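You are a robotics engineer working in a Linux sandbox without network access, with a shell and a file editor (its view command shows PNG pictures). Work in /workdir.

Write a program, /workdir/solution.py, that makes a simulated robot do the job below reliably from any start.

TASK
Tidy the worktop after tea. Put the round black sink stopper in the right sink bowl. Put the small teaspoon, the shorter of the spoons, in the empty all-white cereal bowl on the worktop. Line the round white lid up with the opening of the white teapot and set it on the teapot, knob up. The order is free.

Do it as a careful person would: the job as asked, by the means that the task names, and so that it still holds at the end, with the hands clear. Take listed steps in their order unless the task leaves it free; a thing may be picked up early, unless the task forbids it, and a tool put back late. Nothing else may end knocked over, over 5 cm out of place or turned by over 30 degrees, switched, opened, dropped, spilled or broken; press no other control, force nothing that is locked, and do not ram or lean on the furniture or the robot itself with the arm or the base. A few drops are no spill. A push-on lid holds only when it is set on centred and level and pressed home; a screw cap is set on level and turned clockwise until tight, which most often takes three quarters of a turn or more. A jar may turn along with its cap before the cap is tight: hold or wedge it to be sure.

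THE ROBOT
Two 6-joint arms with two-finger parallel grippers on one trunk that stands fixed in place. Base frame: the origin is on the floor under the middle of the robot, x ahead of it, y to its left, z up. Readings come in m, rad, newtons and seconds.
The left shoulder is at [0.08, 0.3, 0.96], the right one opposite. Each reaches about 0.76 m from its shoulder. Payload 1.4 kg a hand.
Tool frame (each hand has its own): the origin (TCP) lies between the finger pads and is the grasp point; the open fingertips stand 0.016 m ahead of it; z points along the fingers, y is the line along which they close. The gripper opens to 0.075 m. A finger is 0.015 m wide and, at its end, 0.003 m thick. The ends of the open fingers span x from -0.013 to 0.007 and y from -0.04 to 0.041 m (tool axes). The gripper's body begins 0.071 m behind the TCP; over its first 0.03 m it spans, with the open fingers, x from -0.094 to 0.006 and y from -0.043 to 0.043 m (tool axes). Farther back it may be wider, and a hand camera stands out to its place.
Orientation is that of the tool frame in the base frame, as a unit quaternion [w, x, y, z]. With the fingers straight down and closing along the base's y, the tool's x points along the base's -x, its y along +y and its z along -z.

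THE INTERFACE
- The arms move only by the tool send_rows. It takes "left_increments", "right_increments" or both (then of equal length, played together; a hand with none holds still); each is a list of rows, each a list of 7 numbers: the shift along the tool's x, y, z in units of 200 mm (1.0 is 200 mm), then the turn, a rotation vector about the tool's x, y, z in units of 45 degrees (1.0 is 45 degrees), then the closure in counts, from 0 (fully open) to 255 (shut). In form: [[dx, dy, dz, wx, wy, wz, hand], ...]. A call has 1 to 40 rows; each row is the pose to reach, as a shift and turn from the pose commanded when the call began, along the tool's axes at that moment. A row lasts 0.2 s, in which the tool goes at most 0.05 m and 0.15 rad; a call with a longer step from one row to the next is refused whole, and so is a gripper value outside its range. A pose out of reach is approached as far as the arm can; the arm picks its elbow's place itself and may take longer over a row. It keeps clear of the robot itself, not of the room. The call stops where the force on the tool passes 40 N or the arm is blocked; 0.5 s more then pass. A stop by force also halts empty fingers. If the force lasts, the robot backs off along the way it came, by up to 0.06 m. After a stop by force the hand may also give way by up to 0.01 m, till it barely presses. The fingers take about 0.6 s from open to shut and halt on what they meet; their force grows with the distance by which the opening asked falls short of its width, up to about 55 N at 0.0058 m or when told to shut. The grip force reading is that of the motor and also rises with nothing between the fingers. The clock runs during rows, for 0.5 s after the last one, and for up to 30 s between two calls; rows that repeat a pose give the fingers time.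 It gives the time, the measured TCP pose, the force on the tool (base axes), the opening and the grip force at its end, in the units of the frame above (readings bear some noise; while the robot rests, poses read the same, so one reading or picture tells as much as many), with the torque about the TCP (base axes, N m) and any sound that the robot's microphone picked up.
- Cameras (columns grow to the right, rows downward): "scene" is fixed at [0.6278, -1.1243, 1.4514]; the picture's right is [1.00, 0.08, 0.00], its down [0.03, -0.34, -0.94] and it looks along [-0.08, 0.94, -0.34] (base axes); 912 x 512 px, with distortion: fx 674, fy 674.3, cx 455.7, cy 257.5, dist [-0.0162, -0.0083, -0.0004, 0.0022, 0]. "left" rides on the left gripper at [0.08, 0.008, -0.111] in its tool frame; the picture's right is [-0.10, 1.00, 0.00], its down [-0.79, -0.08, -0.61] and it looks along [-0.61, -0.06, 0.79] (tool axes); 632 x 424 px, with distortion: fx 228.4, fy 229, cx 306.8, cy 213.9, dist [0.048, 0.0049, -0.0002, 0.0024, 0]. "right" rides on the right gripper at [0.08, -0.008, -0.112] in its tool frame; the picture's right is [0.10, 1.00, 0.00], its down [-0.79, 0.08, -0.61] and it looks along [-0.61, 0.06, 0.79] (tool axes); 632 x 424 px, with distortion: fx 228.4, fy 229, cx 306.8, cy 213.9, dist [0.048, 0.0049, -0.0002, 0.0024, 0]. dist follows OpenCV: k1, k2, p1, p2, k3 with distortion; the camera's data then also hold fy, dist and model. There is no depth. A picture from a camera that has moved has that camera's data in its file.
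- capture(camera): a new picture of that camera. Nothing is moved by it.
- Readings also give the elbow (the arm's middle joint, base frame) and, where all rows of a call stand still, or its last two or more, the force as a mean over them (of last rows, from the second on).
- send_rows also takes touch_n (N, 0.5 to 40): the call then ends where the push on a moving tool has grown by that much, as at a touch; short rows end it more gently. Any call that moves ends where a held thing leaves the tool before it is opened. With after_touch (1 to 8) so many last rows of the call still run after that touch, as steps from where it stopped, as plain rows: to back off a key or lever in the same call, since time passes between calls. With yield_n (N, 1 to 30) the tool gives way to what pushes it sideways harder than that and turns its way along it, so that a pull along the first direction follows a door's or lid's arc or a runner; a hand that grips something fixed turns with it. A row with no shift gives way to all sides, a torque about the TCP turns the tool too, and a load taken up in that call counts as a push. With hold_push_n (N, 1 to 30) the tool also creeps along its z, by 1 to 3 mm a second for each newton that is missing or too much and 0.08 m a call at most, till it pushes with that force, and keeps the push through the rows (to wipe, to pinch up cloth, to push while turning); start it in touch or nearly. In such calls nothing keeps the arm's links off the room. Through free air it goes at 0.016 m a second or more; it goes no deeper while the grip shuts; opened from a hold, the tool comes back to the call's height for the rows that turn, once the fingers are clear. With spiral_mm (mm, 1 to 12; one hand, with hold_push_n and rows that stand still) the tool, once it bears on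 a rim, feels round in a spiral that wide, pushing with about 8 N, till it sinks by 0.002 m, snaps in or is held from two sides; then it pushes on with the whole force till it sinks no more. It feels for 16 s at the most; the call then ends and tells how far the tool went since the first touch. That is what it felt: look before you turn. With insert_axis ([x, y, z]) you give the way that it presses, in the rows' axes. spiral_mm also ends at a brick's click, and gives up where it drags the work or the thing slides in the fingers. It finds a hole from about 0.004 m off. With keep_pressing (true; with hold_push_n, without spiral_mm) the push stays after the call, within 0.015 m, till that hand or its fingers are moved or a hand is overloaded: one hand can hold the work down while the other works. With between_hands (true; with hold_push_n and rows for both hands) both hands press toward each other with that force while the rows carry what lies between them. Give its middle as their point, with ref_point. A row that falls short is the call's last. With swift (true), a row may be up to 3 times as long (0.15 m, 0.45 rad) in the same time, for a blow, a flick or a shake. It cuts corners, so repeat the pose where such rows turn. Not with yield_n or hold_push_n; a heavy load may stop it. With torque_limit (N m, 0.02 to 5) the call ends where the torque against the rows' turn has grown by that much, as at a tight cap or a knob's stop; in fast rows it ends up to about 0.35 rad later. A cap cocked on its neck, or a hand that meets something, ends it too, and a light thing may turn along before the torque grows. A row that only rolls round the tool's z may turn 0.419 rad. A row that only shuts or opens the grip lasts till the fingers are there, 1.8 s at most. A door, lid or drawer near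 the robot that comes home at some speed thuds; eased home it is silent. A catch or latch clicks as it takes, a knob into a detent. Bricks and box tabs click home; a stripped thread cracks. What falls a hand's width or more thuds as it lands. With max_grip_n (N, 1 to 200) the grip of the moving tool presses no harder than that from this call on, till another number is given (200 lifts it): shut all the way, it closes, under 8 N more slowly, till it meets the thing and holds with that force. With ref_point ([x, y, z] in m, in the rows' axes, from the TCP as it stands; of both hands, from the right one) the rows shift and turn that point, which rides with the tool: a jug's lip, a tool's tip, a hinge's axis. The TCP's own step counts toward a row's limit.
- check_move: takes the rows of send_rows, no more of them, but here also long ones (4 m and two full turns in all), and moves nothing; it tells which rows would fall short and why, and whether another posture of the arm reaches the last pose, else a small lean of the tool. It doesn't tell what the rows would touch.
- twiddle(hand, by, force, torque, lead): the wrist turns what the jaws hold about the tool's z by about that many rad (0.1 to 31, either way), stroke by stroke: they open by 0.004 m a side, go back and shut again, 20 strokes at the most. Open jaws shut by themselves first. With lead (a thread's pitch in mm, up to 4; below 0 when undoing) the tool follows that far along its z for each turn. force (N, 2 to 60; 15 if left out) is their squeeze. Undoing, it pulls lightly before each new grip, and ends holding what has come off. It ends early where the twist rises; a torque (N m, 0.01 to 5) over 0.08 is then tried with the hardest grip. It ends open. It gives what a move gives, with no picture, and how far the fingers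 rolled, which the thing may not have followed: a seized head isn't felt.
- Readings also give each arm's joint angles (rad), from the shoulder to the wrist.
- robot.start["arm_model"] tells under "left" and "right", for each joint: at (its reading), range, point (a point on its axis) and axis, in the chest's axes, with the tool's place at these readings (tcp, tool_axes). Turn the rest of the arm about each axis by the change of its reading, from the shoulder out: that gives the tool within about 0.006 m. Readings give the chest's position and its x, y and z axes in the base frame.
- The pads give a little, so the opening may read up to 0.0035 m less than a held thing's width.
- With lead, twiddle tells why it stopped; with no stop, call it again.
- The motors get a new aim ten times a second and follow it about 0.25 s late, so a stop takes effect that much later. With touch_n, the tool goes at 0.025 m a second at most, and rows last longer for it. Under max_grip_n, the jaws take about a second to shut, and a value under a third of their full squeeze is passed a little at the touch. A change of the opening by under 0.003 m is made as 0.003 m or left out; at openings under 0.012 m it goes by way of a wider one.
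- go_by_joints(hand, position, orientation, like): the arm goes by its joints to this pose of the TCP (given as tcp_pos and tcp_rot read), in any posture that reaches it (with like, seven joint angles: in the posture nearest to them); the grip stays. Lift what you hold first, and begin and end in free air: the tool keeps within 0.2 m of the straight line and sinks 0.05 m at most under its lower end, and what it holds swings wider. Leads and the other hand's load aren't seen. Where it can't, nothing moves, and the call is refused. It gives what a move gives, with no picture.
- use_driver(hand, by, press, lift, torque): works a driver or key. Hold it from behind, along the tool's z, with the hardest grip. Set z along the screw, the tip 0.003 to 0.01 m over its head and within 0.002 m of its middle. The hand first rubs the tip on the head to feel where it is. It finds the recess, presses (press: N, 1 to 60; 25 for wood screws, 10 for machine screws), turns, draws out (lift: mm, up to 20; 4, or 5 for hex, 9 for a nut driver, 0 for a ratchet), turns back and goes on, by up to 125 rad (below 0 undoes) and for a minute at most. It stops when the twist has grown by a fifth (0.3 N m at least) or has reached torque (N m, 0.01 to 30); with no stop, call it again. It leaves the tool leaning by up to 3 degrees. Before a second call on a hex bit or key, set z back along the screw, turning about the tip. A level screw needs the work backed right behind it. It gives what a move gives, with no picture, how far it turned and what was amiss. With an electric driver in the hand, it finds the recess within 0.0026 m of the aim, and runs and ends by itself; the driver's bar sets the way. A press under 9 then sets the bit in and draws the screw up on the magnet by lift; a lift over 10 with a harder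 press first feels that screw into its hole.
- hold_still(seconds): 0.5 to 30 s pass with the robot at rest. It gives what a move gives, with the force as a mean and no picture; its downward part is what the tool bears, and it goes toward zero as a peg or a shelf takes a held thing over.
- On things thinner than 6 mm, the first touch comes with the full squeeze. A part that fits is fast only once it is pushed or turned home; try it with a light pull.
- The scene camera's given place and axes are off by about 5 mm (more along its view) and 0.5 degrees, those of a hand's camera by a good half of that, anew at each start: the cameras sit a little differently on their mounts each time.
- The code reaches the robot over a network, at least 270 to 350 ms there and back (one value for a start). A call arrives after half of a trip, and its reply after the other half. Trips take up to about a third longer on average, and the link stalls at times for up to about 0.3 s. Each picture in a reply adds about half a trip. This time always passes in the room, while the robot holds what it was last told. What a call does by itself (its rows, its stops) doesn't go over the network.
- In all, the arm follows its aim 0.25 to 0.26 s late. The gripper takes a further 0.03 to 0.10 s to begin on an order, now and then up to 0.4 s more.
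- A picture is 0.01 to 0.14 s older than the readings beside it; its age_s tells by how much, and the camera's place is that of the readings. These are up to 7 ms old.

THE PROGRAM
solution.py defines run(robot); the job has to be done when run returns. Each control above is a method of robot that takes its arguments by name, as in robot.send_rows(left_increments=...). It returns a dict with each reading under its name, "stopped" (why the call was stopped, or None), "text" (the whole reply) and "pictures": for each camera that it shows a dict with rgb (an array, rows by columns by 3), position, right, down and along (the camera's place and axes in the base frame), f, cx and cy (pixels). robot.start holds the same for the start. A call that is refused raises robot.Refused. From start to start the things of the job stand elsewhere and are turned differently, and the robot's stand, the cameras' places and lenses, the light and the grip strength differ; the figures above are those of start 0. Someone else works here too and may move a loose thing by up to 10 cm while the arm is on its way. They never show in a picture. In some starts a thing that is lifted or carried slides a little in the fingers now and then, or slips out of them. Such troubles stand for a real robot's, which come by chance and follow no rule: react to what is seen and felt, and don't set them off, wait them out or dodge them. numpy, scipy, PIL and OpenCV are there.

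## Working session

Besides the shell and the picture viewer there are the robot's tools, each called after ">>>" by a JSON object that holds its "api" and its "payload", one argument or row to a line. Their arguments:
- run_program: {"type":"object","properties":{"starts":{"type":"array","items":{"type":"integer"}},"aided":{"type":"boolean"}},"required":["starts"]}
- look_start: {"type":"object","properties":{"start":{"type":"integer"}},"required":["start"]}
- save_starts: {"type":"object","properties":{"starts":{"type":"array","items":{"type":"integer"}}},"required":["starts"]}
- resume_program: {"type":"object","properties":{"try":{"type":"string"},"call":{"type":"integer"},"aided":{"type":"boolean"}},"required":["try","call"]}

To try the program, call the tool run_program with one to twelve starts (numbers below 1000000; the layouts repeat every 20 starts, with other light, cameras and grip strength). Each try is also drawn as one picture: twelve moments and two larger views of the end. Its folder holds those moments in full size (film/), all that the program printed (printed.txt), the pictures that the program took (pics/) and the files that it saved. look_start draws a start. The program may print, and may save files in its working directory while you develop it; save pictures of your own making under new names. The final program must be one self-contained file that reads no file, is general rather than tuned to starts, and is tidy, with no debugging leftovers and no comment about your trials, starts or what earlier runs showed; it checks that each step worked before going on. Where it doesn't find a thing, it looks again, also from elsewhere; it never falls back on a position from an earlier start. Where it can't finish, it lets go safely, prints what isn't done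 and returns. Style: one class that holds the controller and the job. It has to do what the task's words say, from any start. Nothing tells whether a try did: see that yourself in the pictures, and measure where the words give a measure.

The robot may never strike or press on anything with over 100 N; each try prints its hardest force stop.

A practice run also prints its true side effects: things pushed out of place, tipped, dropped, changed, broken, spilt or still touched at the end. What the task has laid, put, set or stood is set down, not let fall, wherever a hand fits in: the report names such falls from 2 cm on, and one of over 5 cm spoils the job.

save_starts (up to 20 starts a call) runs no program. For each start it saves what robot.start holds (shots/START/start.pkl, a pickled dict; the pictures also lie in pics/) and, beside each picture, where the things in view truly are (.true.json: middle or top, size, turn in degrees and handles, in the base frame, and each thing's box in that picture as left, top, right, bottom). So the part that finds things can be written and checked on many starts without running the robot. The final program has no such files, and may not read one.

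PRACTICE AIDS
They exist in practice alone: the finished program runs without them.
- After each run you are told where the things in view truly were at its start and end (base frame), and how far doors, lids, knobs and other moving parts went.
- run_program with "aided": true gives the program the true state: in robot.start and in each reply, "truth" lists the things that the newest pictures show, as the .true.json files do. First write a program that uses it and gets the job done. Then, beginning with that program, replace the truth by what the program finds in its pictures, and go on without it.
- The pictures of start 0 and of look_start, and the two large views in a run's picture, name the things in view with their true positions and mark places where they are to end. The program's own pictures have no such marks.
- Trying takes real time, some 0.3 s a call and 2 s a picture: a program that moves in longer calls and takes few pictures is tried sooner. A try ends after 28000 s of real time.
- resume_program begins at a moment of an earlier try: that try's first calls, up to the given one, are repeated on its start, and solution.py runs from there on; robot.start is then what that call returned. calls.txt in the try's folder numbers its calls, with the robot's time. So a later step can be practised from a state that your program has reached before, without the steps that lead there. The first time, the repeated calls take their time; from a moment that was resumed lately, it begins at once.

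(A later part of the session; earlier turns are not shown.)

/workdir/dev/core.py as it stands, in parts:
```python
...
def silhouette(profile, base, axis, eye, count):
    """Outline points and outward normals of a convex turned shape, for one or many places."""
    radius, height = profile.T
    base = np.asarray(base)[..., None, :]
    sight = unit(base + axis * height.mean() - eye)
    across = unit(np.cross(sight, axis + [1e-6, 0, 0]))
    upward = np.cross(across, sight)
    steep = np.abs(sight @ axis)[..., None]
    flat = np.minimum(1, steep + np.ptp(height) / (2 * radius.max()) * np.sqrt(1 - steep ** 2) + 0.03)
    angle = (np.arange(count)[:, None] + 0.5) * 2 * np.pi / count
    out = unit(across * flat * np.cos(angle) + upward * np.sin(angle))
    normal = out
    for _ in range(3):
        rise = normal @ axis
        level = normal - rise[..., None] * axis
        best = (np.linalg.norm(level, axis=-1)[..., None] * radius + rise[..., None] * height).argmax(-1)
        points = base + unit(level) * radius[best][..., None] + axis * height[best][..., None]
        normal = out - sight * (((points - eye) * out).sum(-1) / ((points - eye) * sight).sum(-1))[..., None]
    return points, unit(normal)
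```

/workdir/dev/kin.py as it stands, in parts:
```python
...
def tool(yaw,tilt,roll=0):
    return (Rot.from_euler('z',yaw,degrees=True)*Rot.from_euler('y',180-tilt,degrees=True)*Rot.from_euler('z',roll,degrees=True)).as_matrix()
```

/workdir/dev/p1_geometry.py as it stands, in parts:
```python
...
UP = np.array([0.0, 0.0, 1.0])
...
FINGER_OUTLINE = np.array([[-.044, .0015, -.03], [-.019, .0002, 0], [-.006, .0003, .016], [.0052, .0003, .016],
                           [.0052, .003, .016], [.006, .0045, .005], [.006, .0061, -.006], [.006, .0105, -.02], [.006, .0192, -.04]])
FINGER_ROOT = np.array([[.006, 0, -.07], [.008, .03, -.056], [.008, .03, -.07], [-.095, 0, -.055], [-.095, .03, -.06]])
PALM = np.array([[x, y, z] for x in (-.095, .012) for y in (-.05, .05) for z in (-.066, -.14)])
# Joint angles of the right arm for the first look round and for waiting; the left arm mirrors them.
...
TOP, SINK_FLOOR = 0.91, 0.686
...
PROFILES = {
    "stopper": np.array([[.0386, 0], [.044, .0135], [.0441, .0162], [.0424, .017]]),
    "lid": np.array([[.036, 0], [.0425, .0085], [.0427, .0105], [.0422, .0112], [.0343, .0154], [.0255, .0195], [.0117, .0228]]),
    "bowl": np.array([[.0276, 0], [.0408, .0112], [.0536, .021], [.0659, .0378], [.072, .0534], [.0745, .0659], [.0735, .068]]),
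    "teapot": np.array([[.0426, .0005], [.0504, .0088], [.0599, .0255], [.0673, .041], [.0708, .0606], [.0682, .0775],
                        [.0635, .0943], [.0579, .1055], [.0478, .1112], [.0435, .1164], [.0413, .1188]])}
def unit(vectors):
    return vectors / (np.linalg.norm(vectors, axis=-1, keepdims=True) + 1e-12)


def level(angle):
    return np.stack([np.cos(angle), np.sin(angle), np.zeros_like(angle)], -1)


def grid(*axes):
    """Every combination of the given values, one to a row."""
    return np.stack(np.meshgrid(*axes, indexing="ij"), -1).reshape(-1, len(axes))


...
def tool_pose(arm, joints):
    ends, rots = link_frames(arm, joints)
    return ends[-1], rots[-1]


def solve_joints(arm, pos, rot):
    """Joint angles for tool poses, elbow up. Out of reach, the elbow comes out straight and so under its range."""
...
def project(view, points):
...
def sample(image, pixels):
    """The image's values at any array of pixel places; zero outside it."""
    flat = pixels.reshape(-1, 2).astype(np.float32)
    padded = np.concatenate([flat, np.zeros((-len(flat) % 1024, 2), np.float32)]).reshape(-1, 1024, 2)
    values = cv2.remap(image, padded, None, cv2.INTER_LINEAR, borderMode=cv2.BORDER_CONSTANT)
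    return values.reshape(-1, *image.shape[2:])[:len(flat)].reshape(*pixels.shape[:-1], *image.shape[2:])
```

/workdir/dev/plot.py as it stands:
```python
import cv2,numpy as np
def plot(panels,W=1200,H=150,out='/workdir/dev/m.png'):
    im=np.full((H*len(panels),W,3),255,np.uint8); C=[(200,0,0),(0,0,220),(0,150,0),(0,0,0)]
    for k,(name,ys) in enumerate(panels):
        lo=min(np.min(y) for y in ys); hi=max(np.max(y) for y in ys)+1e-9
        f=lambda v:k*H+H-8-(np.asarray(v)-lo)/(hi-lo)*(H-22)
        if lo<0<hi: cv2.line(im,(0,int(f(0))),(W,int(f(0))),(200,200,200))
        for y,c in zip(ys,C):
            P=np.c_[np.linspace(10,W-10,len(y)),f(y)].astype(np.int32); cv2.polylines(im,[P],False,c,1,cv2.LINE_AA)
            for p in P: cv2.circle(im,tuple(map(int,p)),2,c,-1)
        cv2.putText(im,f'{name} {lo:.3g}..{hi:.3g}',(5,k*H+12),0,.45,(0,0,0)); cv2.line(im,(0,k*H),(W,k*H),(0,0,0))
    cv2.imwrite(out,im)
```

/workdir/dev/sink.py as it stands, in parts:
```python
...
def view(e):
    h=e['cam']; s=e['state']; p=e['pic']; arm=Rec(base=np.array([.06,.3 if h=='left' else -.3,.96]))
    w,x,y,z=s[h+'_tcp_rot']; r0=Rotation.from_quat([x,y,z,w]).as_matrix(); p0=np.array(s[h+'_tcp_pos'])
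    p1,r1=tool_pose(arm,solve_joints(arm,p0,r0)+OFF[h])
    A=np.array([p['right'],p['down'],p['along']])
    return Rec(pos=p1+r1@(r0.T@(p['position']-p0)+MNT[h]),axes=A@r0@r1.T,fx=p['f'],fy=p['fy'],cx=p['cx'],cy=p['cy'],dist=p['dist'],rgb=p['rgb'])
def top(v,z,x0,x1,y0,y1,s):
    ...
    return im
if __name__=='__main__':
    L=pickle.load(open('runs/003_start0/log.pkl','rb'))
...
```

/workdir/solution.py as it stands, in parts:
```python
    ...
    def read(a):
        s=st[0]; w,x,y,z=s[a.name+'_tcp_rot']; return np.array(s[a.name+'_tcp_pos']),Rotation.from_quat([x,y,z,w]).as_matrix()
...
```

View /workdir/dev/m.png

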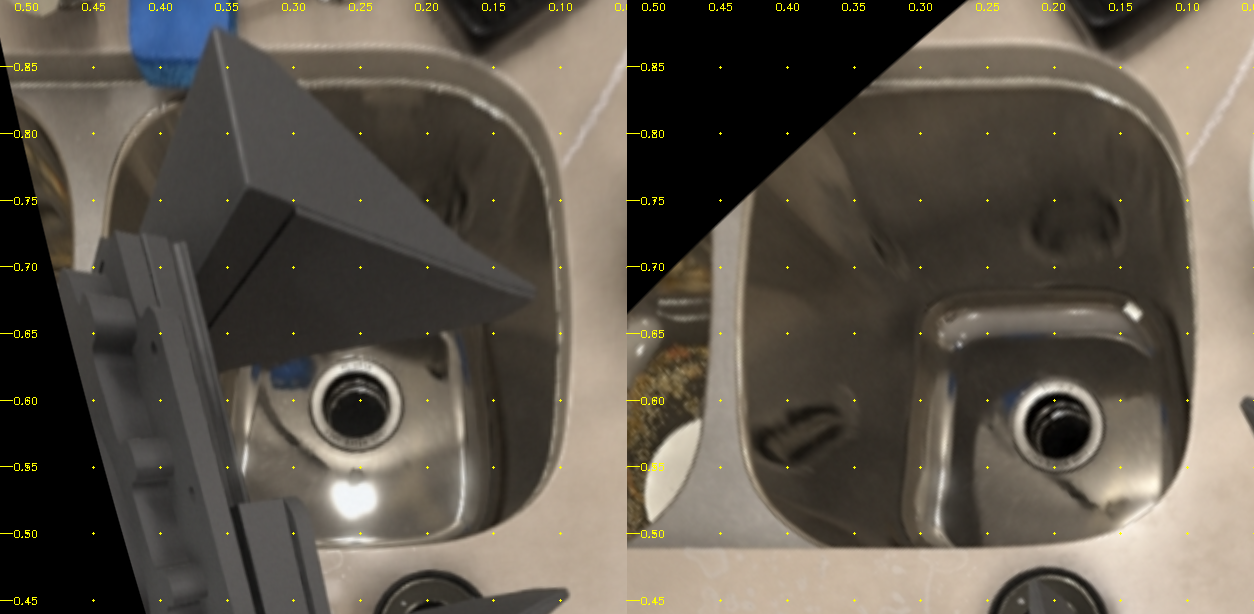

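```bash
cd /workdir; cat > dev/p2_vision.py <<'E'
from p1_geometry import *

# The worktop's cut-out round the right sink bowl, from its middle.
CUT_OUT = np.array([[-.186, .2], [-.186, .12], [-.186, .04], [-.186, -.03], [-.184, -.072], [-.177, -.112], [-.165, -.14],
                    [-.145, -.164], [-.12, -.177], [-.075, -.183], [.005, -.185], [.075, -.181], [.115, -.174], [.145, -.159],
                    [.17, -.134], [.183, -.102], [.189, -.062], [.189, .023]])
MOUTH_RADIUS, MOUTH_HEIGHT = 0.038, 0.1167
DARK = ("stopper", "sink", "fingers")


def place_camera(arm, view, offsets=None, mount=None):
    """Work out where the camera truly stood from the motors' angles and the arm's calibration."""
    mount = arm.mount if mount is None else mount
    view.tcp, view.tool = tool_pose(arm, view.motors + (arm.offsets if offsets is None else offsets))
    view.pos = view.tcp + view.tool @ (view.seat + mount[:3])
    view.axes = view.facing @ cv2.Rodrigues(mount[3:])[0] @ view.tool.T


def both_fingers(points, opening):
    one = points + [0, opening / 2, 0]
    return [one, one * [1, -1, 1]]


def hide(view, mask, points, margin=5):
    """Clear the part of a mask that a convex body covers."""
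    hull = cv2.convexHull(np.rint(project(view, points)).astype(np.int32))
    cv2.fillConvexPoly(mask, hull, 0)
    cv2.polylines(mask, [hull], True, 0, 2 * margin)


def make_view(arm, picture, pose, opening):
    """A hand camera's picture with its place on the tool, a whiteness image and a mask of what the gripper leaves open."""
    pos, rot = pose
    rgb = cv2.GaussianBlur(picture["rgb"].astype(np.float32), (0, 0), 0.7)
    balanced = rgb / np.median(rgb[:len(rgb) // 2], axis=(0, 1))
    view = Record(arm=arm, motors=solve_joints(arm, pos, rot), opening=opening, rgb=balanced,
                  white=2 * balanced[..., 2] + 0.5 * balanced[..., 1] - 1.5 * balanced[..., 0], grey=balanced.mean(-1),
                  seat=(picture["position"] - pos) @ rot, dist=picture["dist"],
                  facing=np.array([picture["right"], picture["down"], picture["along"]]) @ rot,
                  fx=picture["f"], fy=picture["fy"], cx=picture["cx"], cy=picture["cy"])
    place_camera(arm, view)
    view.open = np.pad(np.ones(np.subtract(rgb.shape[:2], 6), np.float32), 3)
    for part in both_fingers(np.vstack([FINGER_OUTLINE, FINGER_ROOT]), opening) + [PALM]:
        hide(view, view.open, view.tcp + part @ view.tool.T)
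    return view


def along(corners, per_side):
    """Points along a polygonal line, and its direction at each."""
    steps = (np.arange((len(corners) - 1) * per_side) + 0.5) / per_side
    side = steps.astype(int)
    way = corners[side + 1] - corners[side]
    return corners[side] + (steps - side)[:, None] * way, unit(way)


def circle(radius, height, count=24):
    return radius * level((np.arange(count) + 0.5) * 2 * np.pi / count) + height * UP


def solid(name, place):
    return np.vstack([circle(radius, height) for radius, height in PROFILES[name]]) + place


def silhouette(profile, base, axis, eye, count):
    """Outline points and outward normals of a convex turned shape, for one or many places."""
    radius, height = profile.T
    sight = unit(base + axis * height.mean() - eye)
    across = unit(np.cross(sight, axis + [1e-6, 0, 0]))
    steep = np.abs(sight @ axis)[..., None]
    flat = np.minimum(1, steep + np.ptp(height) / (2 * radius.max()) * np.sqrt(1 - steep ** 2) + 0.03)
    angle = (np.arange(count)[:, None] + 0.5) * 2 * np.pi / count
    normal = out = unit(across * flat * np.cos(angle) + np.cross(across, sight) * np.sin(angle))
    for _ in range(3):
        rise = normal @ axis
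        spoke = normal - rise[..., None] * axis
        best = (np.linalg.norm(spoke, axis=-1)[..., None] * radius + rise[..., None] * height).argmax(-1)
        points = base + unit(spoke) * radius[best][..., None] + axis * height[best][..., None]
        normal = out - sight * (((points - eye) * out).sum(-1) / ((points - eye) * sight).sum(-1))[..., None]
    return points, unit(normal)


def contour(name, view, places, count=72, axis=UP):
    """Points on the edges that a thing shows to the camera, with the way to each edge's darker side."""
    places = np.asarray(places)[..., None, :]
    if name == "fingers":
        sides = [along(side @ view.tool.T + view.tcp, 4) for side in both_fingers(FINGER_OUTLINE, view.opening)]
        points, ways = np.vstack([sides[0][0], sides[1][0]]), np.vstack([sides[0][1], -sides[1][1]])
        return points + places, unit(np.cross(points - view.pos, ways))
    if name == "sink":
        points, ways = along(np.pad(CUT_OUT, ((0, 0), (0, 1))), count // 16)
        return points + places, np.cross(UP, ways)
    points, out = silhouette(PROFILES[name], places, axis, view.pos, count)
    if name == "teapot" and view.pos[2] > TOP + MOUTH_HEIGHT + 0.06:
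        mouth = circle(MOUTH_RADIUS, MOUTH_HEIGHT, count // 2) + places
        inward = np.broadcast_to(-circle(1, 0, count // 2), mouth.shape)
        return np.concatenate([points, mouth], -2), np.concatenate([out, inward], -2)
    return points, -out if name in DARK else out


def brightness(name, view):
    return view.grey if name in DARK else view.white


def contrast(name, view, places, width, mask, axis=UP):
    """For each place, how much of the thing's contour is brighter on the side where it should be."""
    points, darker = contour(name, view, places, 32, axis)
    pixels = project(view, np.stack([points - width * darker, points + width * darker]))
    bright, dark = sample(brightness(name, view), pixels)
    seen = sample(mask, pixels).min(0) > 0.99
    return (seen * np.tanh((bright - dark) / (0.06 * (abs(bright) + abs(dark)) + 0.02))).mean(-1)


def find_edges(name, view, place, reach, mask, axis=UP):
    """The nearest clear edge across each contour point: its pixel, the way across it, and whether it was found."""
    points, darker = contour(name, view, place, axis=axis)
    pixels = project(view, points)
    tangent = unit(project(view, points + 1e-3 * unit(np.cross(darker, points - view.pos))) - pixels)
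    across = tangent[:, ::-1] * [1, -1]
    across *= np.sign(((project(view, points + 1e-3 * darker) - pixels) * across).sum(-1))[:, None]
    steps = np.arange(-reach - 1, reach + 1.01, 0.25)
    line = pixels[:, None] + steps[:, None] * across[:, None]
    values = np.mean([sample(brightness(name, view), line + shift * tangent[:, None]) for shift in (-1, 0, 1)], 0)
    drop = (values[:, :-8] - values[:, 8:]) / (abs(values[:, :-8]) + abs(values[:, 8:]) + 0.2).mean(1, keepdims=True)
    best = (drop / (1 + (steps[4:-4] / (1.5 * reach)) ** 2)).argmax(1)
    rows = np.arange(len(best))
    near = np.clip(best[:, None] + np.arange(-3, 4), 0, drop.shape[1] - 1)
    best = near[rows, drop[rows[:, None], near].argmax(1)]
    seen = (sample(mask, line) > 0.99).all(1)
    found = seen & (drop[rows, best] > 0.01) & (best > 0) & (best < drop.shape[1] - 1)
    return line[rows, best + 4], across, found, seen


def refine(name, view, place, mask, reach=6, doubt=0.03, axis=UP):
    """Fit a thing's contour to the picture's edges; gives its place, how well it fits and how sure each direction is."""
    first = place
    for reach in np.geomspace(reach, 2, 4):
        edges, across, found, seen = find_edges(name, view, place, reach, mask, axis)
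        weights = found * 1.0
        for _ in range(4):
            trials = place + np.vstack([np.zeros(3), 2e-4 * np.eye(3)])
            misses = ((project(view, contour(name, view, trials, axis=axis)[0]) - edges) * across).sum(-1)
            slope = (misses[1:] - misses[0]) / 2e-4
            sureness = (slope * weights) @ slope.T / 0.5 ** 2 + np.eye(3) / doubt ** 2
            step = -np.linalg.solve(sureness, (slope * weights) @ misses[0] / 0.5 ** 2 + (place - first) / doubt ** 2)
            place, miss = place + step, misses[0] + step @ slope
            weights = found / (1 + (miss / (0.25 * reach)) ** 2)
    matched = found & (abs(miss) < 0.8)
    return Record(name=name, view=view, place=place, sureness=sureness, seen=seen.mean(), fit=matched.sum() / max(seen.sum(), 1))


def detect(name, view, places, width, mask, axis=UP):
    """The best fit of a thing among candidate places."""
    middle = places + axis * (PROFILES[name][:, 1].mean() if name in PROFILES else 0)
    shown = np.pad(np.ones_like(mask[1:-1, 1:-1]), 1)
    places = places[sample(shown, project(view, middle)) > 0.5] if name in PROFILES else places
    if not len(places):
        return None
    scores = np.concatenate([contrast(name, view, part, width, mask, axis) for part in np.array_split(places, len(places) // 3000 + 1)])
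    fits = []
    for _ in range(3):
        place = places[scores.argmax()]
        reach = np.clip(1.2 * width * view.fx / np.linalg.norm(place - view.pos), 3, 10)
        fits.append(refine(name, view, place, mask, reach, axis=axis))
        fits[-1].contrast = contrast(name, view, fits[-1].place, 0.004, mask, axis) / max(fits[-1].seen, 0.1)
        scores[np.linalg.norm(places - place, axis=1) < 3 * width] = -1
    return max(fits, key=lambda fit: fit.fit * fit.contrast * np.sqrt(fit.seen) * (fit.contrast > 0))
E
cat > dev/data.py <<'E'
import sys,pickle,glob,time; sys.path.insert(0,'/workdir/dev')
from p2_vision import *
np.set_printoptions(suppress=True,precision=3,linewidth=200)
NM={'stopper':'sink stopper','lid':'teapot lid','bowl':'cereal bowl','teapot':'teapot','spoon':'teaspoon','sink':'right sink bowl'}
def mkarms(): return {n:Record(name=n,base=np.array([.06,y,.96]),offsets=np.zeros(6),mount=np.zeros(6)) for n,y in(('right',-.3),('left',.3))}
def pose_of(e):
    s=e['state']; h=e['cam']; w,x,y,z=s[h+'_tcp_rot']; return np.array(s[h+'_tcp_pos']),Rotation.from_quat([x,y,z,w]).as_matrix()
def tplace(t):
    if t['name']=='right sink bowl': return np.r_[t['top'][:2],TOP]
    p=np.r_[t['centre'][:2],t['centre'][2]-t['size'][2]/2]
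    if abs(p[2]-TOP)<.0015: p[2]=TOP
    if t['name']=='teapot': p=p+.0044*level(np.radians(t['yaw']))
    return p
def load(run):
    L=pickle.load(open(f'/workdir/runs/{run}/log.pkl','rb')); arms=mkarms(); T={}
    V=[make_view(arms[e['cam']],e['pic'],pose_of(e),e['state'][e['cam']+'_gripper_width']) for e in L if e['cam']!='scene']
    for e in L:
        for t in e['truth'] or []:
            for k,n in NM.items():
                if t['name']==n and k not in T: T[k]=Record(place=tplace(t),yaw=np.radians(t['yaw']))
    return arms,V,T,L
RUNS=['009_start1']+[f'010_start{s}' for s in(0,3,6,9,12,16,17,19)]
def draw(v,fits,scale=1,mask=True):
    im=np.clip(v.rgb[...,::-1]*130,0,255).astype(np.uint8)
    if mask: im[v.open<.5]//=2
    im=cv2.resize(im,None,fx=scale,fy=scale,interpolation=cv2.INTER_CUBIC if scale>1 else cv2.INTER_AREA)
    for f in fits:
        e,a,found,seen=find_edges(f.name,v,f.place,2,v.open*0+1,getattr(f,'axis',UP)); u=project(v,contour(f.name,v,f.place,axis=getattr(f,'axis',UP))[0]); ok=found&(abs(((u-e)*a).sum(1))<.8)
        for p,o in zip((u+.5)*scale-.5,ok): cv2.circle(im,(int(p[0]*16),int(p[1]*16)),14,(0,200,0) if o else (0,0,255),-1,cv2.LINE_AA,4)
    return im[::-1,::-1].copy()
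def sheet(ims,cols):
    H=max(i.shape[0] for i in ims); W=max(i.shape[1] for i in ims); ims=[cv2.copyMakeBorder(i,0,H-i.shape[0],0,W-i.shape[1],0) for i in ims]
    while len(ims)%cols: ims.append(ims[0]*0)
    cv2.imwrite('/workdir/dev/m.png',np.vstack([np.hstack(ims[i:i+cols]) for i in range(0,len(ims),cols)]))
E
cat > dev/t1.py <<'E'
from data import *
arms,V,T,L=load(sys.argv[1]); ims=[]
for i,v in enumerate(V):
    t0=time.time(); ones=v.open*0+1; F=[]
    f=detect('fingers',v,grid(*[np.arange(-.008,.0081,.001)]*3)@v.tool.T,.001,ones); F.append(f); s=f'{i} fing {(-f.place@v.tool*1e3).round(1)} {f.fit:.2f} |'
    for n in('sink','teapot','bowl','lid','stopper'):
        P=grid(np.arange(.55,.8,.01),np.arange(.1,.42,.01),TOP+np.array([-.025,0,.025])) if n=='sink' else grid(np.arange(.3,.84,.01),np.arange(-.46,.45,.01),TOP+np.array([-.025,0,.025]))
        f=detect(n,v,P,.008,v.open); F.append(f)
        s+=f' {n[:3]} {np.rint((f.place-T[n].place)*1e3).astype(int)} s{f.seen:.1f} f{f.fit:.2f} c{f.contrast:.2f} |'
    print(s,round(time.time()-t0,1)); ims.append(draw(v,F,.8))
sheet(ims,3)
E
python3 dev/t1.py 010_start0
```

```text
0 fing [ 2.3 -2.5 -0.2] 0.97 | sin [69 26 -8] s0.8 f0.44 c0.70 | tea [42  4 -3] s1.0 f0.49 c0.66 | bow [ 85 193   2] s1.0 f0.43 c0.75 | lid [12 12  9] s1.0 f0.85 c0.98 | sto [32 24 17] s1.0 f0.89 c0.99 | 1.6
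1 fing [ 0.7 -2.1 -0.8] 0.98 | sin [ 55  43 -32] s0.8 f0.40 c0.45 | tea [  8 -11  -4] s1.0 f0.71 c0.94 | bow [ 11 164 -19] s1.0 f0.49 c0.69 | lid [ 5  3 14] s1.0 f1.00 c1.00 | sto [ 350 -163   35] s1.0 f0.60 c0.80 | 1.2
2 fing [ 2.2 -3.  -0.5] 0.81 | sin [24 -2 10] s1.0 f0.38 c0.57 | tea [27  0 -6] s0.9 f0.52 c0.67 | bow [  0  -9 -13] s0.7 f0.86 c0.99 | lid [ 4 11  7] s1.0 f0.85 c1.00 | sto [23 23 13] s1.0 f0.85 c1.00 | 1.3
3 fing [ 1.3 -0.9 -0.1] 1.00 | sin [33  5 -7] s0.6 f0.49 c0.93 | tea [  8 -12   6] s1.0 f0.73 c0.92 | bow [ -4 -11  -2] s1.0 f0.58 c0.99 | lid [ -21 -304  -24] s1.0 f0.42 c0.63 | sto [ 384 -204   34] s1.0 f0.39 c0.90 | 1.3
4 fing [-6.2  1.4  7. ] 0.88 | sin [ 23  -3 -43] s1.0 f0.60 c0.74 | tea [ 34  -5 -22] s0.9 f0.49 c0.82 | bow [ 71 148 -26] s0.8 f0.47 c0.62 | lid [-2 -6 -2] s1.0 f0.71 c0.96 | sto [ 246 -174  -13] s1.0 f0.51 c0.77 | 1.8
5 fing [-1.8 -1.3 -4.1] 0.55 | sin [ -8   4 -17] s0.8 f0.82 c0.91 | tea [ 2  6 -1] s1.0 f0.75 c0.92 | bow [ 14 165 -23] s1.0 f0.46 c0.74 | lid [ 0 -2 19] s1.0 f0.81 c0.72 | sto [ 342 -264   42] s1.0 f0.68 c0.88 | 1.3
6 fing [-6.1  1.7  6.3] 0.89 | sin [ -3  14 -28] s0.7 f0.43 c0.81 | tea [ 23   3 -16] s1.0 f0.53 c0.82 | bow [ 35 163  -6] s1.0 f0.53 c0.67 | lid [-7  0  4] s1.0 f0.79 c1.00 | sto [ 268 -195  -39] s1.0 f0.35 c0.74 | 1.4
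7 fing [  3.8  -3.  -11.3] 0.59 | sin [-5 12  2] s1.0 f0.55 c0.89 | tea [ 4 12  8] s1.0 f0.73 c0.94 | bow [105 149 -26] s1.0 f0.39 c0.74 | lid [ 196  254 -112] s1.0 f1.00 c0.99 | sto [ 403 -227   24] s1.0 f0.38 c0.76 | 1.3
```

View /workdir/dev/m.png

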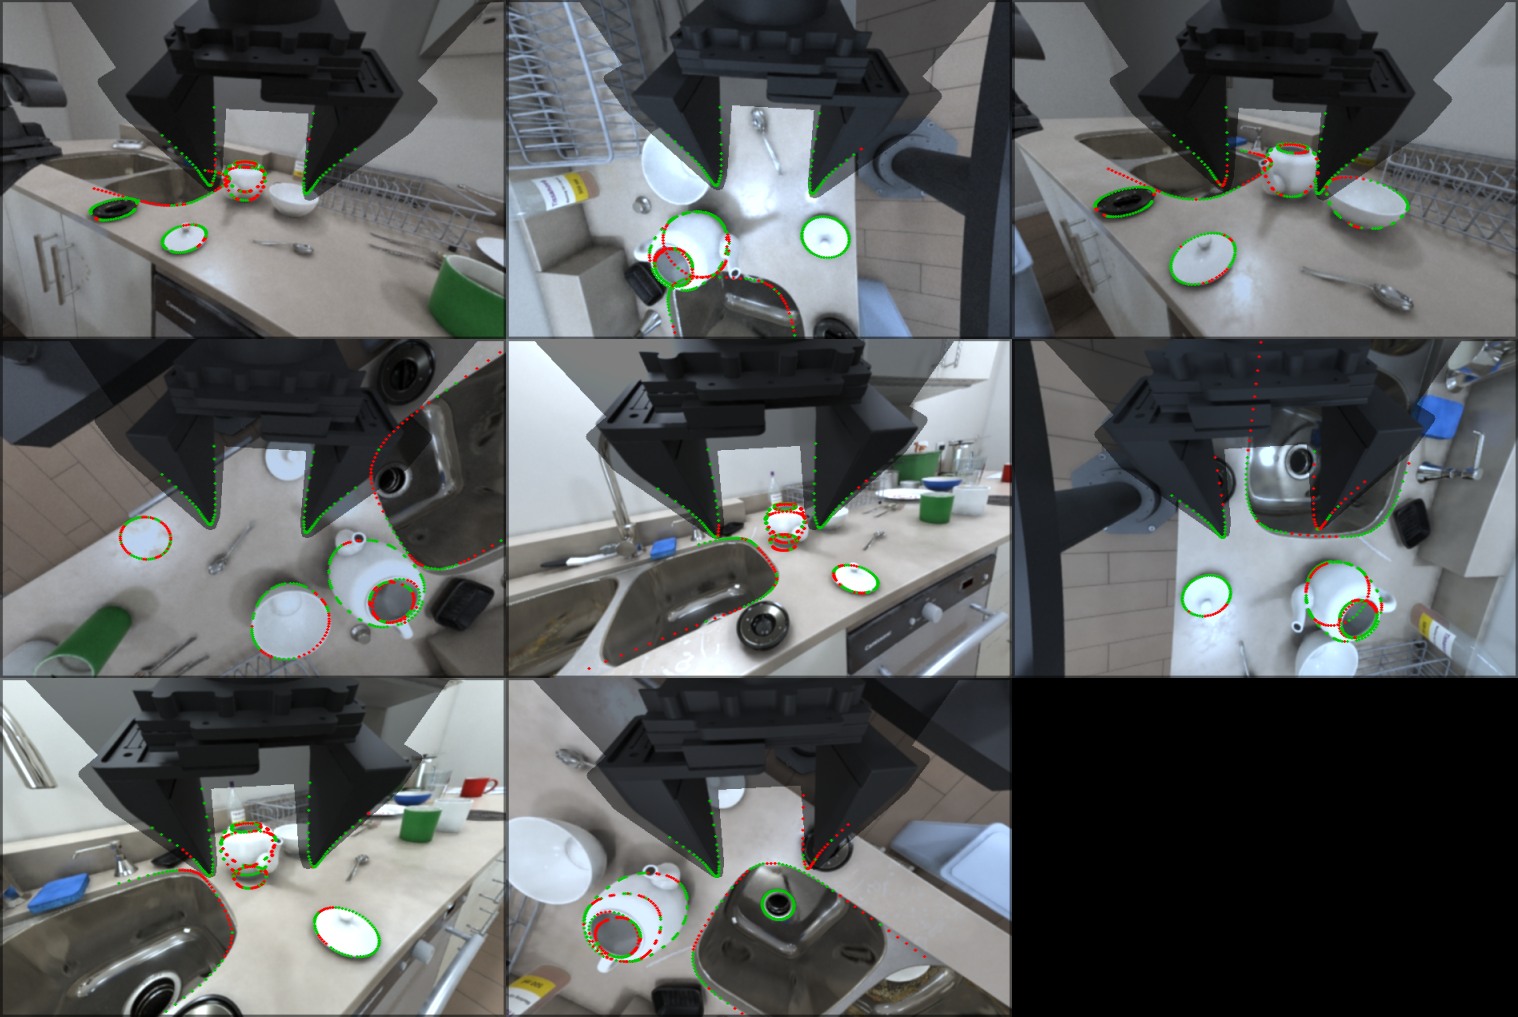

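```bash
cd /workdir; cat > dev/t2.py <<'E'
from data import *
from plot import plot
ims=[];pan=[]
for run,i,n in(('010_start0',1,'lid'),('010_start0',5,'lid'),('010_start0',3,'bowl'),('010_start16',1,'lid'),('010_start3',1,'teapot')):
    arms,V,T,L=load(run); v=V[i]
    f=detect(n,v,T[n].place+grid(*[np.arange(-.03,.031,.005)]*3),.006,v.open); print(f.place-T[n].place,f.fit)
    u=project(v,contour(n,v,f.place)[0]); c=u.mean(0).astype(int); r=int(np.ptp(u,axis=0).max()/2)+12; k=300/(2*r)
    for ch in(L[i]['pic']['rgb'][...,::-1],np.repeat(np.clip((v.white-.6)*200,0,255).astype(np.uint8)[...,None],3,2)):
        im=cv2.resize(cv2.getRectSubPix(ch.copy(),(2*r,2*r),(c[0]-.5,c[1]-.5)),(300,300),interpolation=cv2.INTER_CUBIC)
        for p in (u[::2]-(c-r)+.5)*k-.5: cv2.circle(im,(int(p[0]*16),int(p[1]*16)),12,(0,0,255),-1,cv2.LINE_AA,4)
        ims.append(im)
sheet(ims[::2]+ims[1::2],5)
E
python3 dev/t2.py
```

```text
[0.005 0.003 0.014] 1.0
[ 0.001 -0.001  0.02 ] 0.7916666666666666
[-0.003 -0.011 -0.003] 0.5972222222222222
[-0.     0.001  0.014] 1.0
[-0.001 -0.006  0.005] 0.8148148148148148
```

View /workdir/dev/m.png

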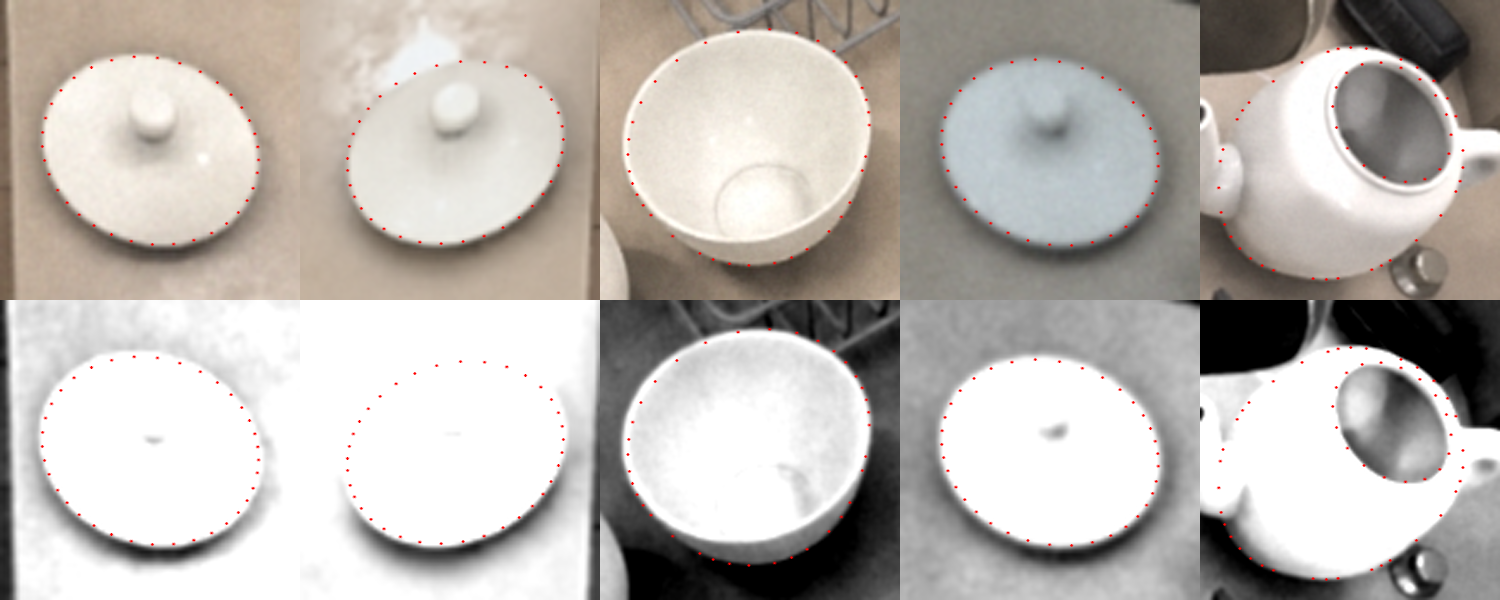

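```bash
cd /workdir; python3 - <<'E'
import re
s=open('dev/p1_geometry.py').read()
s=s.replace("FINGER_ROOT = np.array([[.006, 0, -.07], [.008, .03, -.056], [.008, .03, -.07], [-.095, 0, -.055], [-.095, .03, -.06]])","FINGER_ROOT = np.array([[.006, 0, -.07], [.006, .026, -.052], [.006, .02, -.07], [-.095, 0, -.055], [-.095, .02, -.06]])")
s=s.replace("for x in (-.095, .012) for y in (-.05, .05) for z in (-.066, -.14)","for x in (-.095, .009) for y in (-.046, .046) for z in (-.066, -.11)")
open('dev/p1_geometry.py','w').write(s)
E
cat >> dev/p2_vision.py <<'E'


def is_good(fit):
    return fit is not None and fit.seen > 0.4 and fit.fit > 0.4 and fit.contrast > 0.6 and fit.fit * fit.contrast > 0.33


def as_sighting(fit, key):
    """A fit in the camera's own axes, so that it outlasts a new calibration, weighted by its likely error."""
    view = fit.view
    offset = fit.place - view.pos
    sight, distance = unit(offset), np.linalg.norm(offset)
    spread = (2 * np.linalg.inv(fit.sureness) + (0.0007 + 0.002 * distance) ** 2 * np.eye(3)
              + (0.012 * distance) ** 2 * np.outer(sight, sight))
    return Record(view=view, key=key, offset=view.axes @ offset,
                  weight=np.linalg.cholesky(np.linalg.inv(view.axes @ spread @ view.axes.T)).T)


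def calibrate(arms, sightings):
    """Find the joint offsets and camera mounts with which all sightings of a thing meet at one place on the worktop."""
    keys = list(dict.fromkeys(sighting.key for sighting in sightings))
    views = list({id(sighting.view): sighting.view for sighting in sightings}.values())
    doubt = np.r_[np.radians([1.5, 1.5, 2, 2.5, 2.5, 3]), [0.0015] * 3, np.radians([0.4] * 3)]
    priors = np.array([np.r_[np.zeros(6), arm.finger_shift, np.zeros(3)] for arm in arms])

    def misses(values):
        for arm, own in zip(arms, priors + values[:24].reshape(2, 12) * doubt):
            arm.offsets, arm.mount = own[:6], own[6:]
        for view in views:
            place_camera(view.arm, view)
        places = dict(zip(keys, np.c_[values[24:].reshape(-1, 2) / 100, np.full(len(keys), TOP)]))
        errors = np.array([s.weight @ (s.view.axes @ (places[s.key] - s.view.pos) - s.offset) for s in sightings])
        size = (errors ** 2).sum(1, keepdims=True) / softness ** 2 + 1e-9
        return np.r_[values[:24], (errors * np.sqrt(np.log1p(size) / size)).ravel()]

    spots = [np.median([s.view.pos + s.offset @ s.view.axes for s in sightings if s.key == key], 0) for key in keys]
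    values = np.r_[((np.array([np.r_[arm.offsets, arm.mount] for arm in arms]) - priors) / doubt).ravel(), 100 * np.array(spots)[:, :2].ravel()]
    for softness in (8, 2.5):
        values = least_squares(misses, values, method="lm", xtol=1e-4, ftol=1e-4).x
    misses(values)
    return dict(zip(keys, np.c_[values[24:].reshape(-1, 2) / 100, np.full(len(keys), TOP)]))
E
cat > dev/t3.py <<'E'
from data import *
TH=('sink','teapot','bowl','lid','stopper')
def fingers(arm,V):
    G=grid(*[np.arange(-.009,.0091,.001)]*3); V=[v for v in V if v.arm is arm]
    sc=sum(contrast('fingers',v,G@v.tool.T,.001,v.open*0+1) for v in V); g=G[sc.argmax()]
    F=[refine('fingers',v,v.tool@g,v.open*0+1,2.5,.003) for v in V]
    W=[f.view.tool.T@f.sureness@f.view.tool*f.fit**4 for f in F]
    arm.finger_shift=-np.linalg.solve(sum(W),sum(w@(f.place@f.view.tool) for w,f in zip(W,F))); arm.mount=np.r_[arm.finger_shift,0,0,0]
def guided(run,verbose=False):
    arms,V,T,L=load(run)
    for a in arms.values(): fingers(a,V)
    V=[make_view(arms[e['cam']],e['pic'],pose_of(e),e['state'][e['cam']+'_gripper_width']) for e in L]
    P={n:T[n].place for n in TH}
    for it,(R,st) in enumerate(((.05,.01),(.012,.004),(.004,.004))):
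        F=[]
        for v in V:
            m=v.open.copy()
            for n in TH:
                a=np.arange(-R,R+1e-6,st); f=detect(n,v,P[n]+grid(a,a,[-.025,0,.025] if it==0 else [0]),.008 if it==0 else .004,m)
                if is_good(f) and np.linalg.norm(f.place-P[n])<R*1.5+.02: F.append(f)
        S=[as_sighting(f,f.name) for f in F]; P=calibrate(list(arms.values()),S)
    return arms,V,T,L,F,S,P
if __name__=='__main__':
    out={}
    for run in RUNS:
        arms,V,T,L,F,S,P=guided(run)
        print(run,len(S),' '.join(f'{n[:3]}{np.rint((P[n]-T[n].place)[:2]*1e3).astype(int)}' for n in P),*[np.degrees(a.offsets).round(1) for a in arms.values()])
        for s,f in zip(S,F):
            d=s.view.axes@(P[s.key]-s.view.pos); out.setdefault((s.key,[id(v) for v in V].index(id(s.view))),[]).append([(np.linalg.norm(s.offset)/np.linalg.norm(d)-1)*100,np.linalg.norm(unit(d)-unit(s.offset))*228,f.fit,f.contrast])
    for n in TH: print(n,' | '.join(f'{k[1]}:n{len(v)} r{np.median(v,0)[0]:.1f}+-{np.std(v,0)[0]:.1f} b{np.median(v,0)[1]:.1f} f{np.median(v,0)[2]:.2f}' for k,v in sorted(out.items()) if k[0]==n))
E
time python3 dev/t3.py
```

```text
009_start1 29 sin[-8  8] tea[-9  3] bow[-8  4] lid[-8  3] sto[-8  6] [-0.   0.   0.8  1.6 -0.6 -3.2] [ 0.7  0.7 -0.5  3.5  0.   1.3]
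010_start0 34 sin[7 0] tea[ 4 -3] bow[ 4 -3] lid[ 4 -1] sto[7 2] [ 0.2  0.3 -0.3 -0.   0.7 -4.3] [-0.3  0.7 -1.9  0.3 -0.4  3.4]
010_start3 31 sin[0 5] tea[-1  1] bow[-1  1] lid[0 2] sto[0 4] [-0.  -0.1  0.7  0.2  0.4 -2.7] [ 0.5  0.7 -1.2  1.7 -0.2 -0.7]
010_start6 27 bow[ -5 -31] lid[ 10 -22] tea[  6 -35] sto[ 27 -17] sin[ 17 -28] [-3.4  0.3  0.1  2.  -0.8 -2.2] [-2.2  1.  -2.8 -3.1  0.9 -0. ]
010_start9 28 sin[10  0] tea[ 8 -5] bow[ 4 -4] lid[ 6 -1] sto[9 1] [-0.7  0.   0.1 -0.7  0.4 -0.8] [-0.9  0.6 -2.1 -0.7 -1.5  2.2]
010_start12 29 sin[-6  1] bow[-13  -4] lid[-8 -1] tea[-10  -5] sto[-5  1] [-0.4  0.3  0.5  2.9  0.8 -1.7] [-0.2  0.4 -0.6  2.9 -0.6 -1. ]
010_start16 28 sin[ 8 -6] bow[-1 -9] lid[ 4 -6] sto[10  6] tea[  3 -11] [-0.9  0.3 -0.2  1.   0.8 -0.1] [-1.   0.6 -1.5 -0.2 -0.5  0.9]
010_start17 30 sin[-4  9] tea[-1  5] bow[-1  6] lid[-2  4] sto[-2  6] [ 0.1  0.1  0.6  0.2 -0.4 -0.8] [-0.   0.7 -1.2  2.3 -1.7  2. ]
010_start19 32 sin[ 2 -2] bow[-4 -7] lid[-1 -2] sto[2 0] tea[-1 -7] [-1.2  0.2  0.6  2.1 -0.6  0.6] [-0.5  0.4 -1.   1.  -0.4  1. ]
sink 0:n8 r0.9+-1.2 b0.5 f0.79 | 1:n5 r-0.4+-0.6 b0.4 f0.61 | 2:n6 r-0.1+-1.3 b0.2 f0.66 | 3:n5 r-0.2+-0.2 b0.3 f0.62 | 4:n7 r3.4+-1.2 b2.7 f0.78 | 5:n9 r-0.7+-0.5 b0.7 f0.91 | 6:n9 r0.1+-0.6 b0.5 f0.84 | 7:n9 r-0.1+-0.4 b0.3 f0.77
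teapot 0:n5 r0.6+-1.2 b0.4 f0.64 | 1:n9 r-0.5+-0.2 b0.3 f0.91 | 2:n7 r0.4+-0.6 b0.1 f0.65 | 3:n9 r0.0+-0.3 b0.2 f0.83 | 4:n3 r1.0+-1.1 b0.6 f0.62 | 5:n9 r-0.2+-0.2 b0.3 f0.90 | 6:n9 r0.8+-1.5 b0.4 f0.62 | 7:n9 r0.0+-0.2 b0.1 f0.84
bowl 0:n9 r-0.5+-0.3 b0.3 f0.87 | 1:n5 r-1.0+-0.7 b0.4 f1.00 | 2:n9 r-0.4+-0.5 b0.2 f0.93 | 3:n9 r-0.6+-0.4 b0.1 f0.96 | 4:n6 r0.3+-1.4 b0.6 f0.74 | 5:n3 r-1.5+-0.2 b0.3 f0.92 | 6:n7 r2.8+-1.5 b1.3 f0.82 | 7:n7 r-1.1+-0.2 b0.3 f0.95
lid 0:n9 r1.0+-0.6 b0.4 f0.81 | 1:n9 r-0.3+-0.2 b0.3 f1.00 | 2:n8 r-0.2+-0.3 b0.3 f0.94 | 3:n3 r0.1+-0.3 b0.1 f1.00 | 4:n9 r0.7+-0.5 b0.6 f0.79 | 5:n8 r-0.3+-0.3 b0.2 f1.00 | 6:n9 r-0.2+-0.3 b0.3 f1.00 | 7:n5 r-0.6+-0.4 b0.3 f1.00
stopper 0:n6 r3.5+-0.7 b0.7 f0.88 | 1:n2 r2.2+-1.1 b0.6 f0.85 | 2:n9 r3.7+-1.0 b0.9 f0.85 | 3:n1 r4.3+-0.0 b0.8 f0.91 | 4:n8 r0.6+-3.0 b0.6 f0.67 | 5:n2 r0.9+-0.3 b0.8 f0.90 | 6:n1 r0.7+-0.0 b0.3 f0.64 | 7:n6 r0.0+-0.4 b0.3 f0.92
real	0m45.721s
user	0m43.853s
sys	0m1.283s
```

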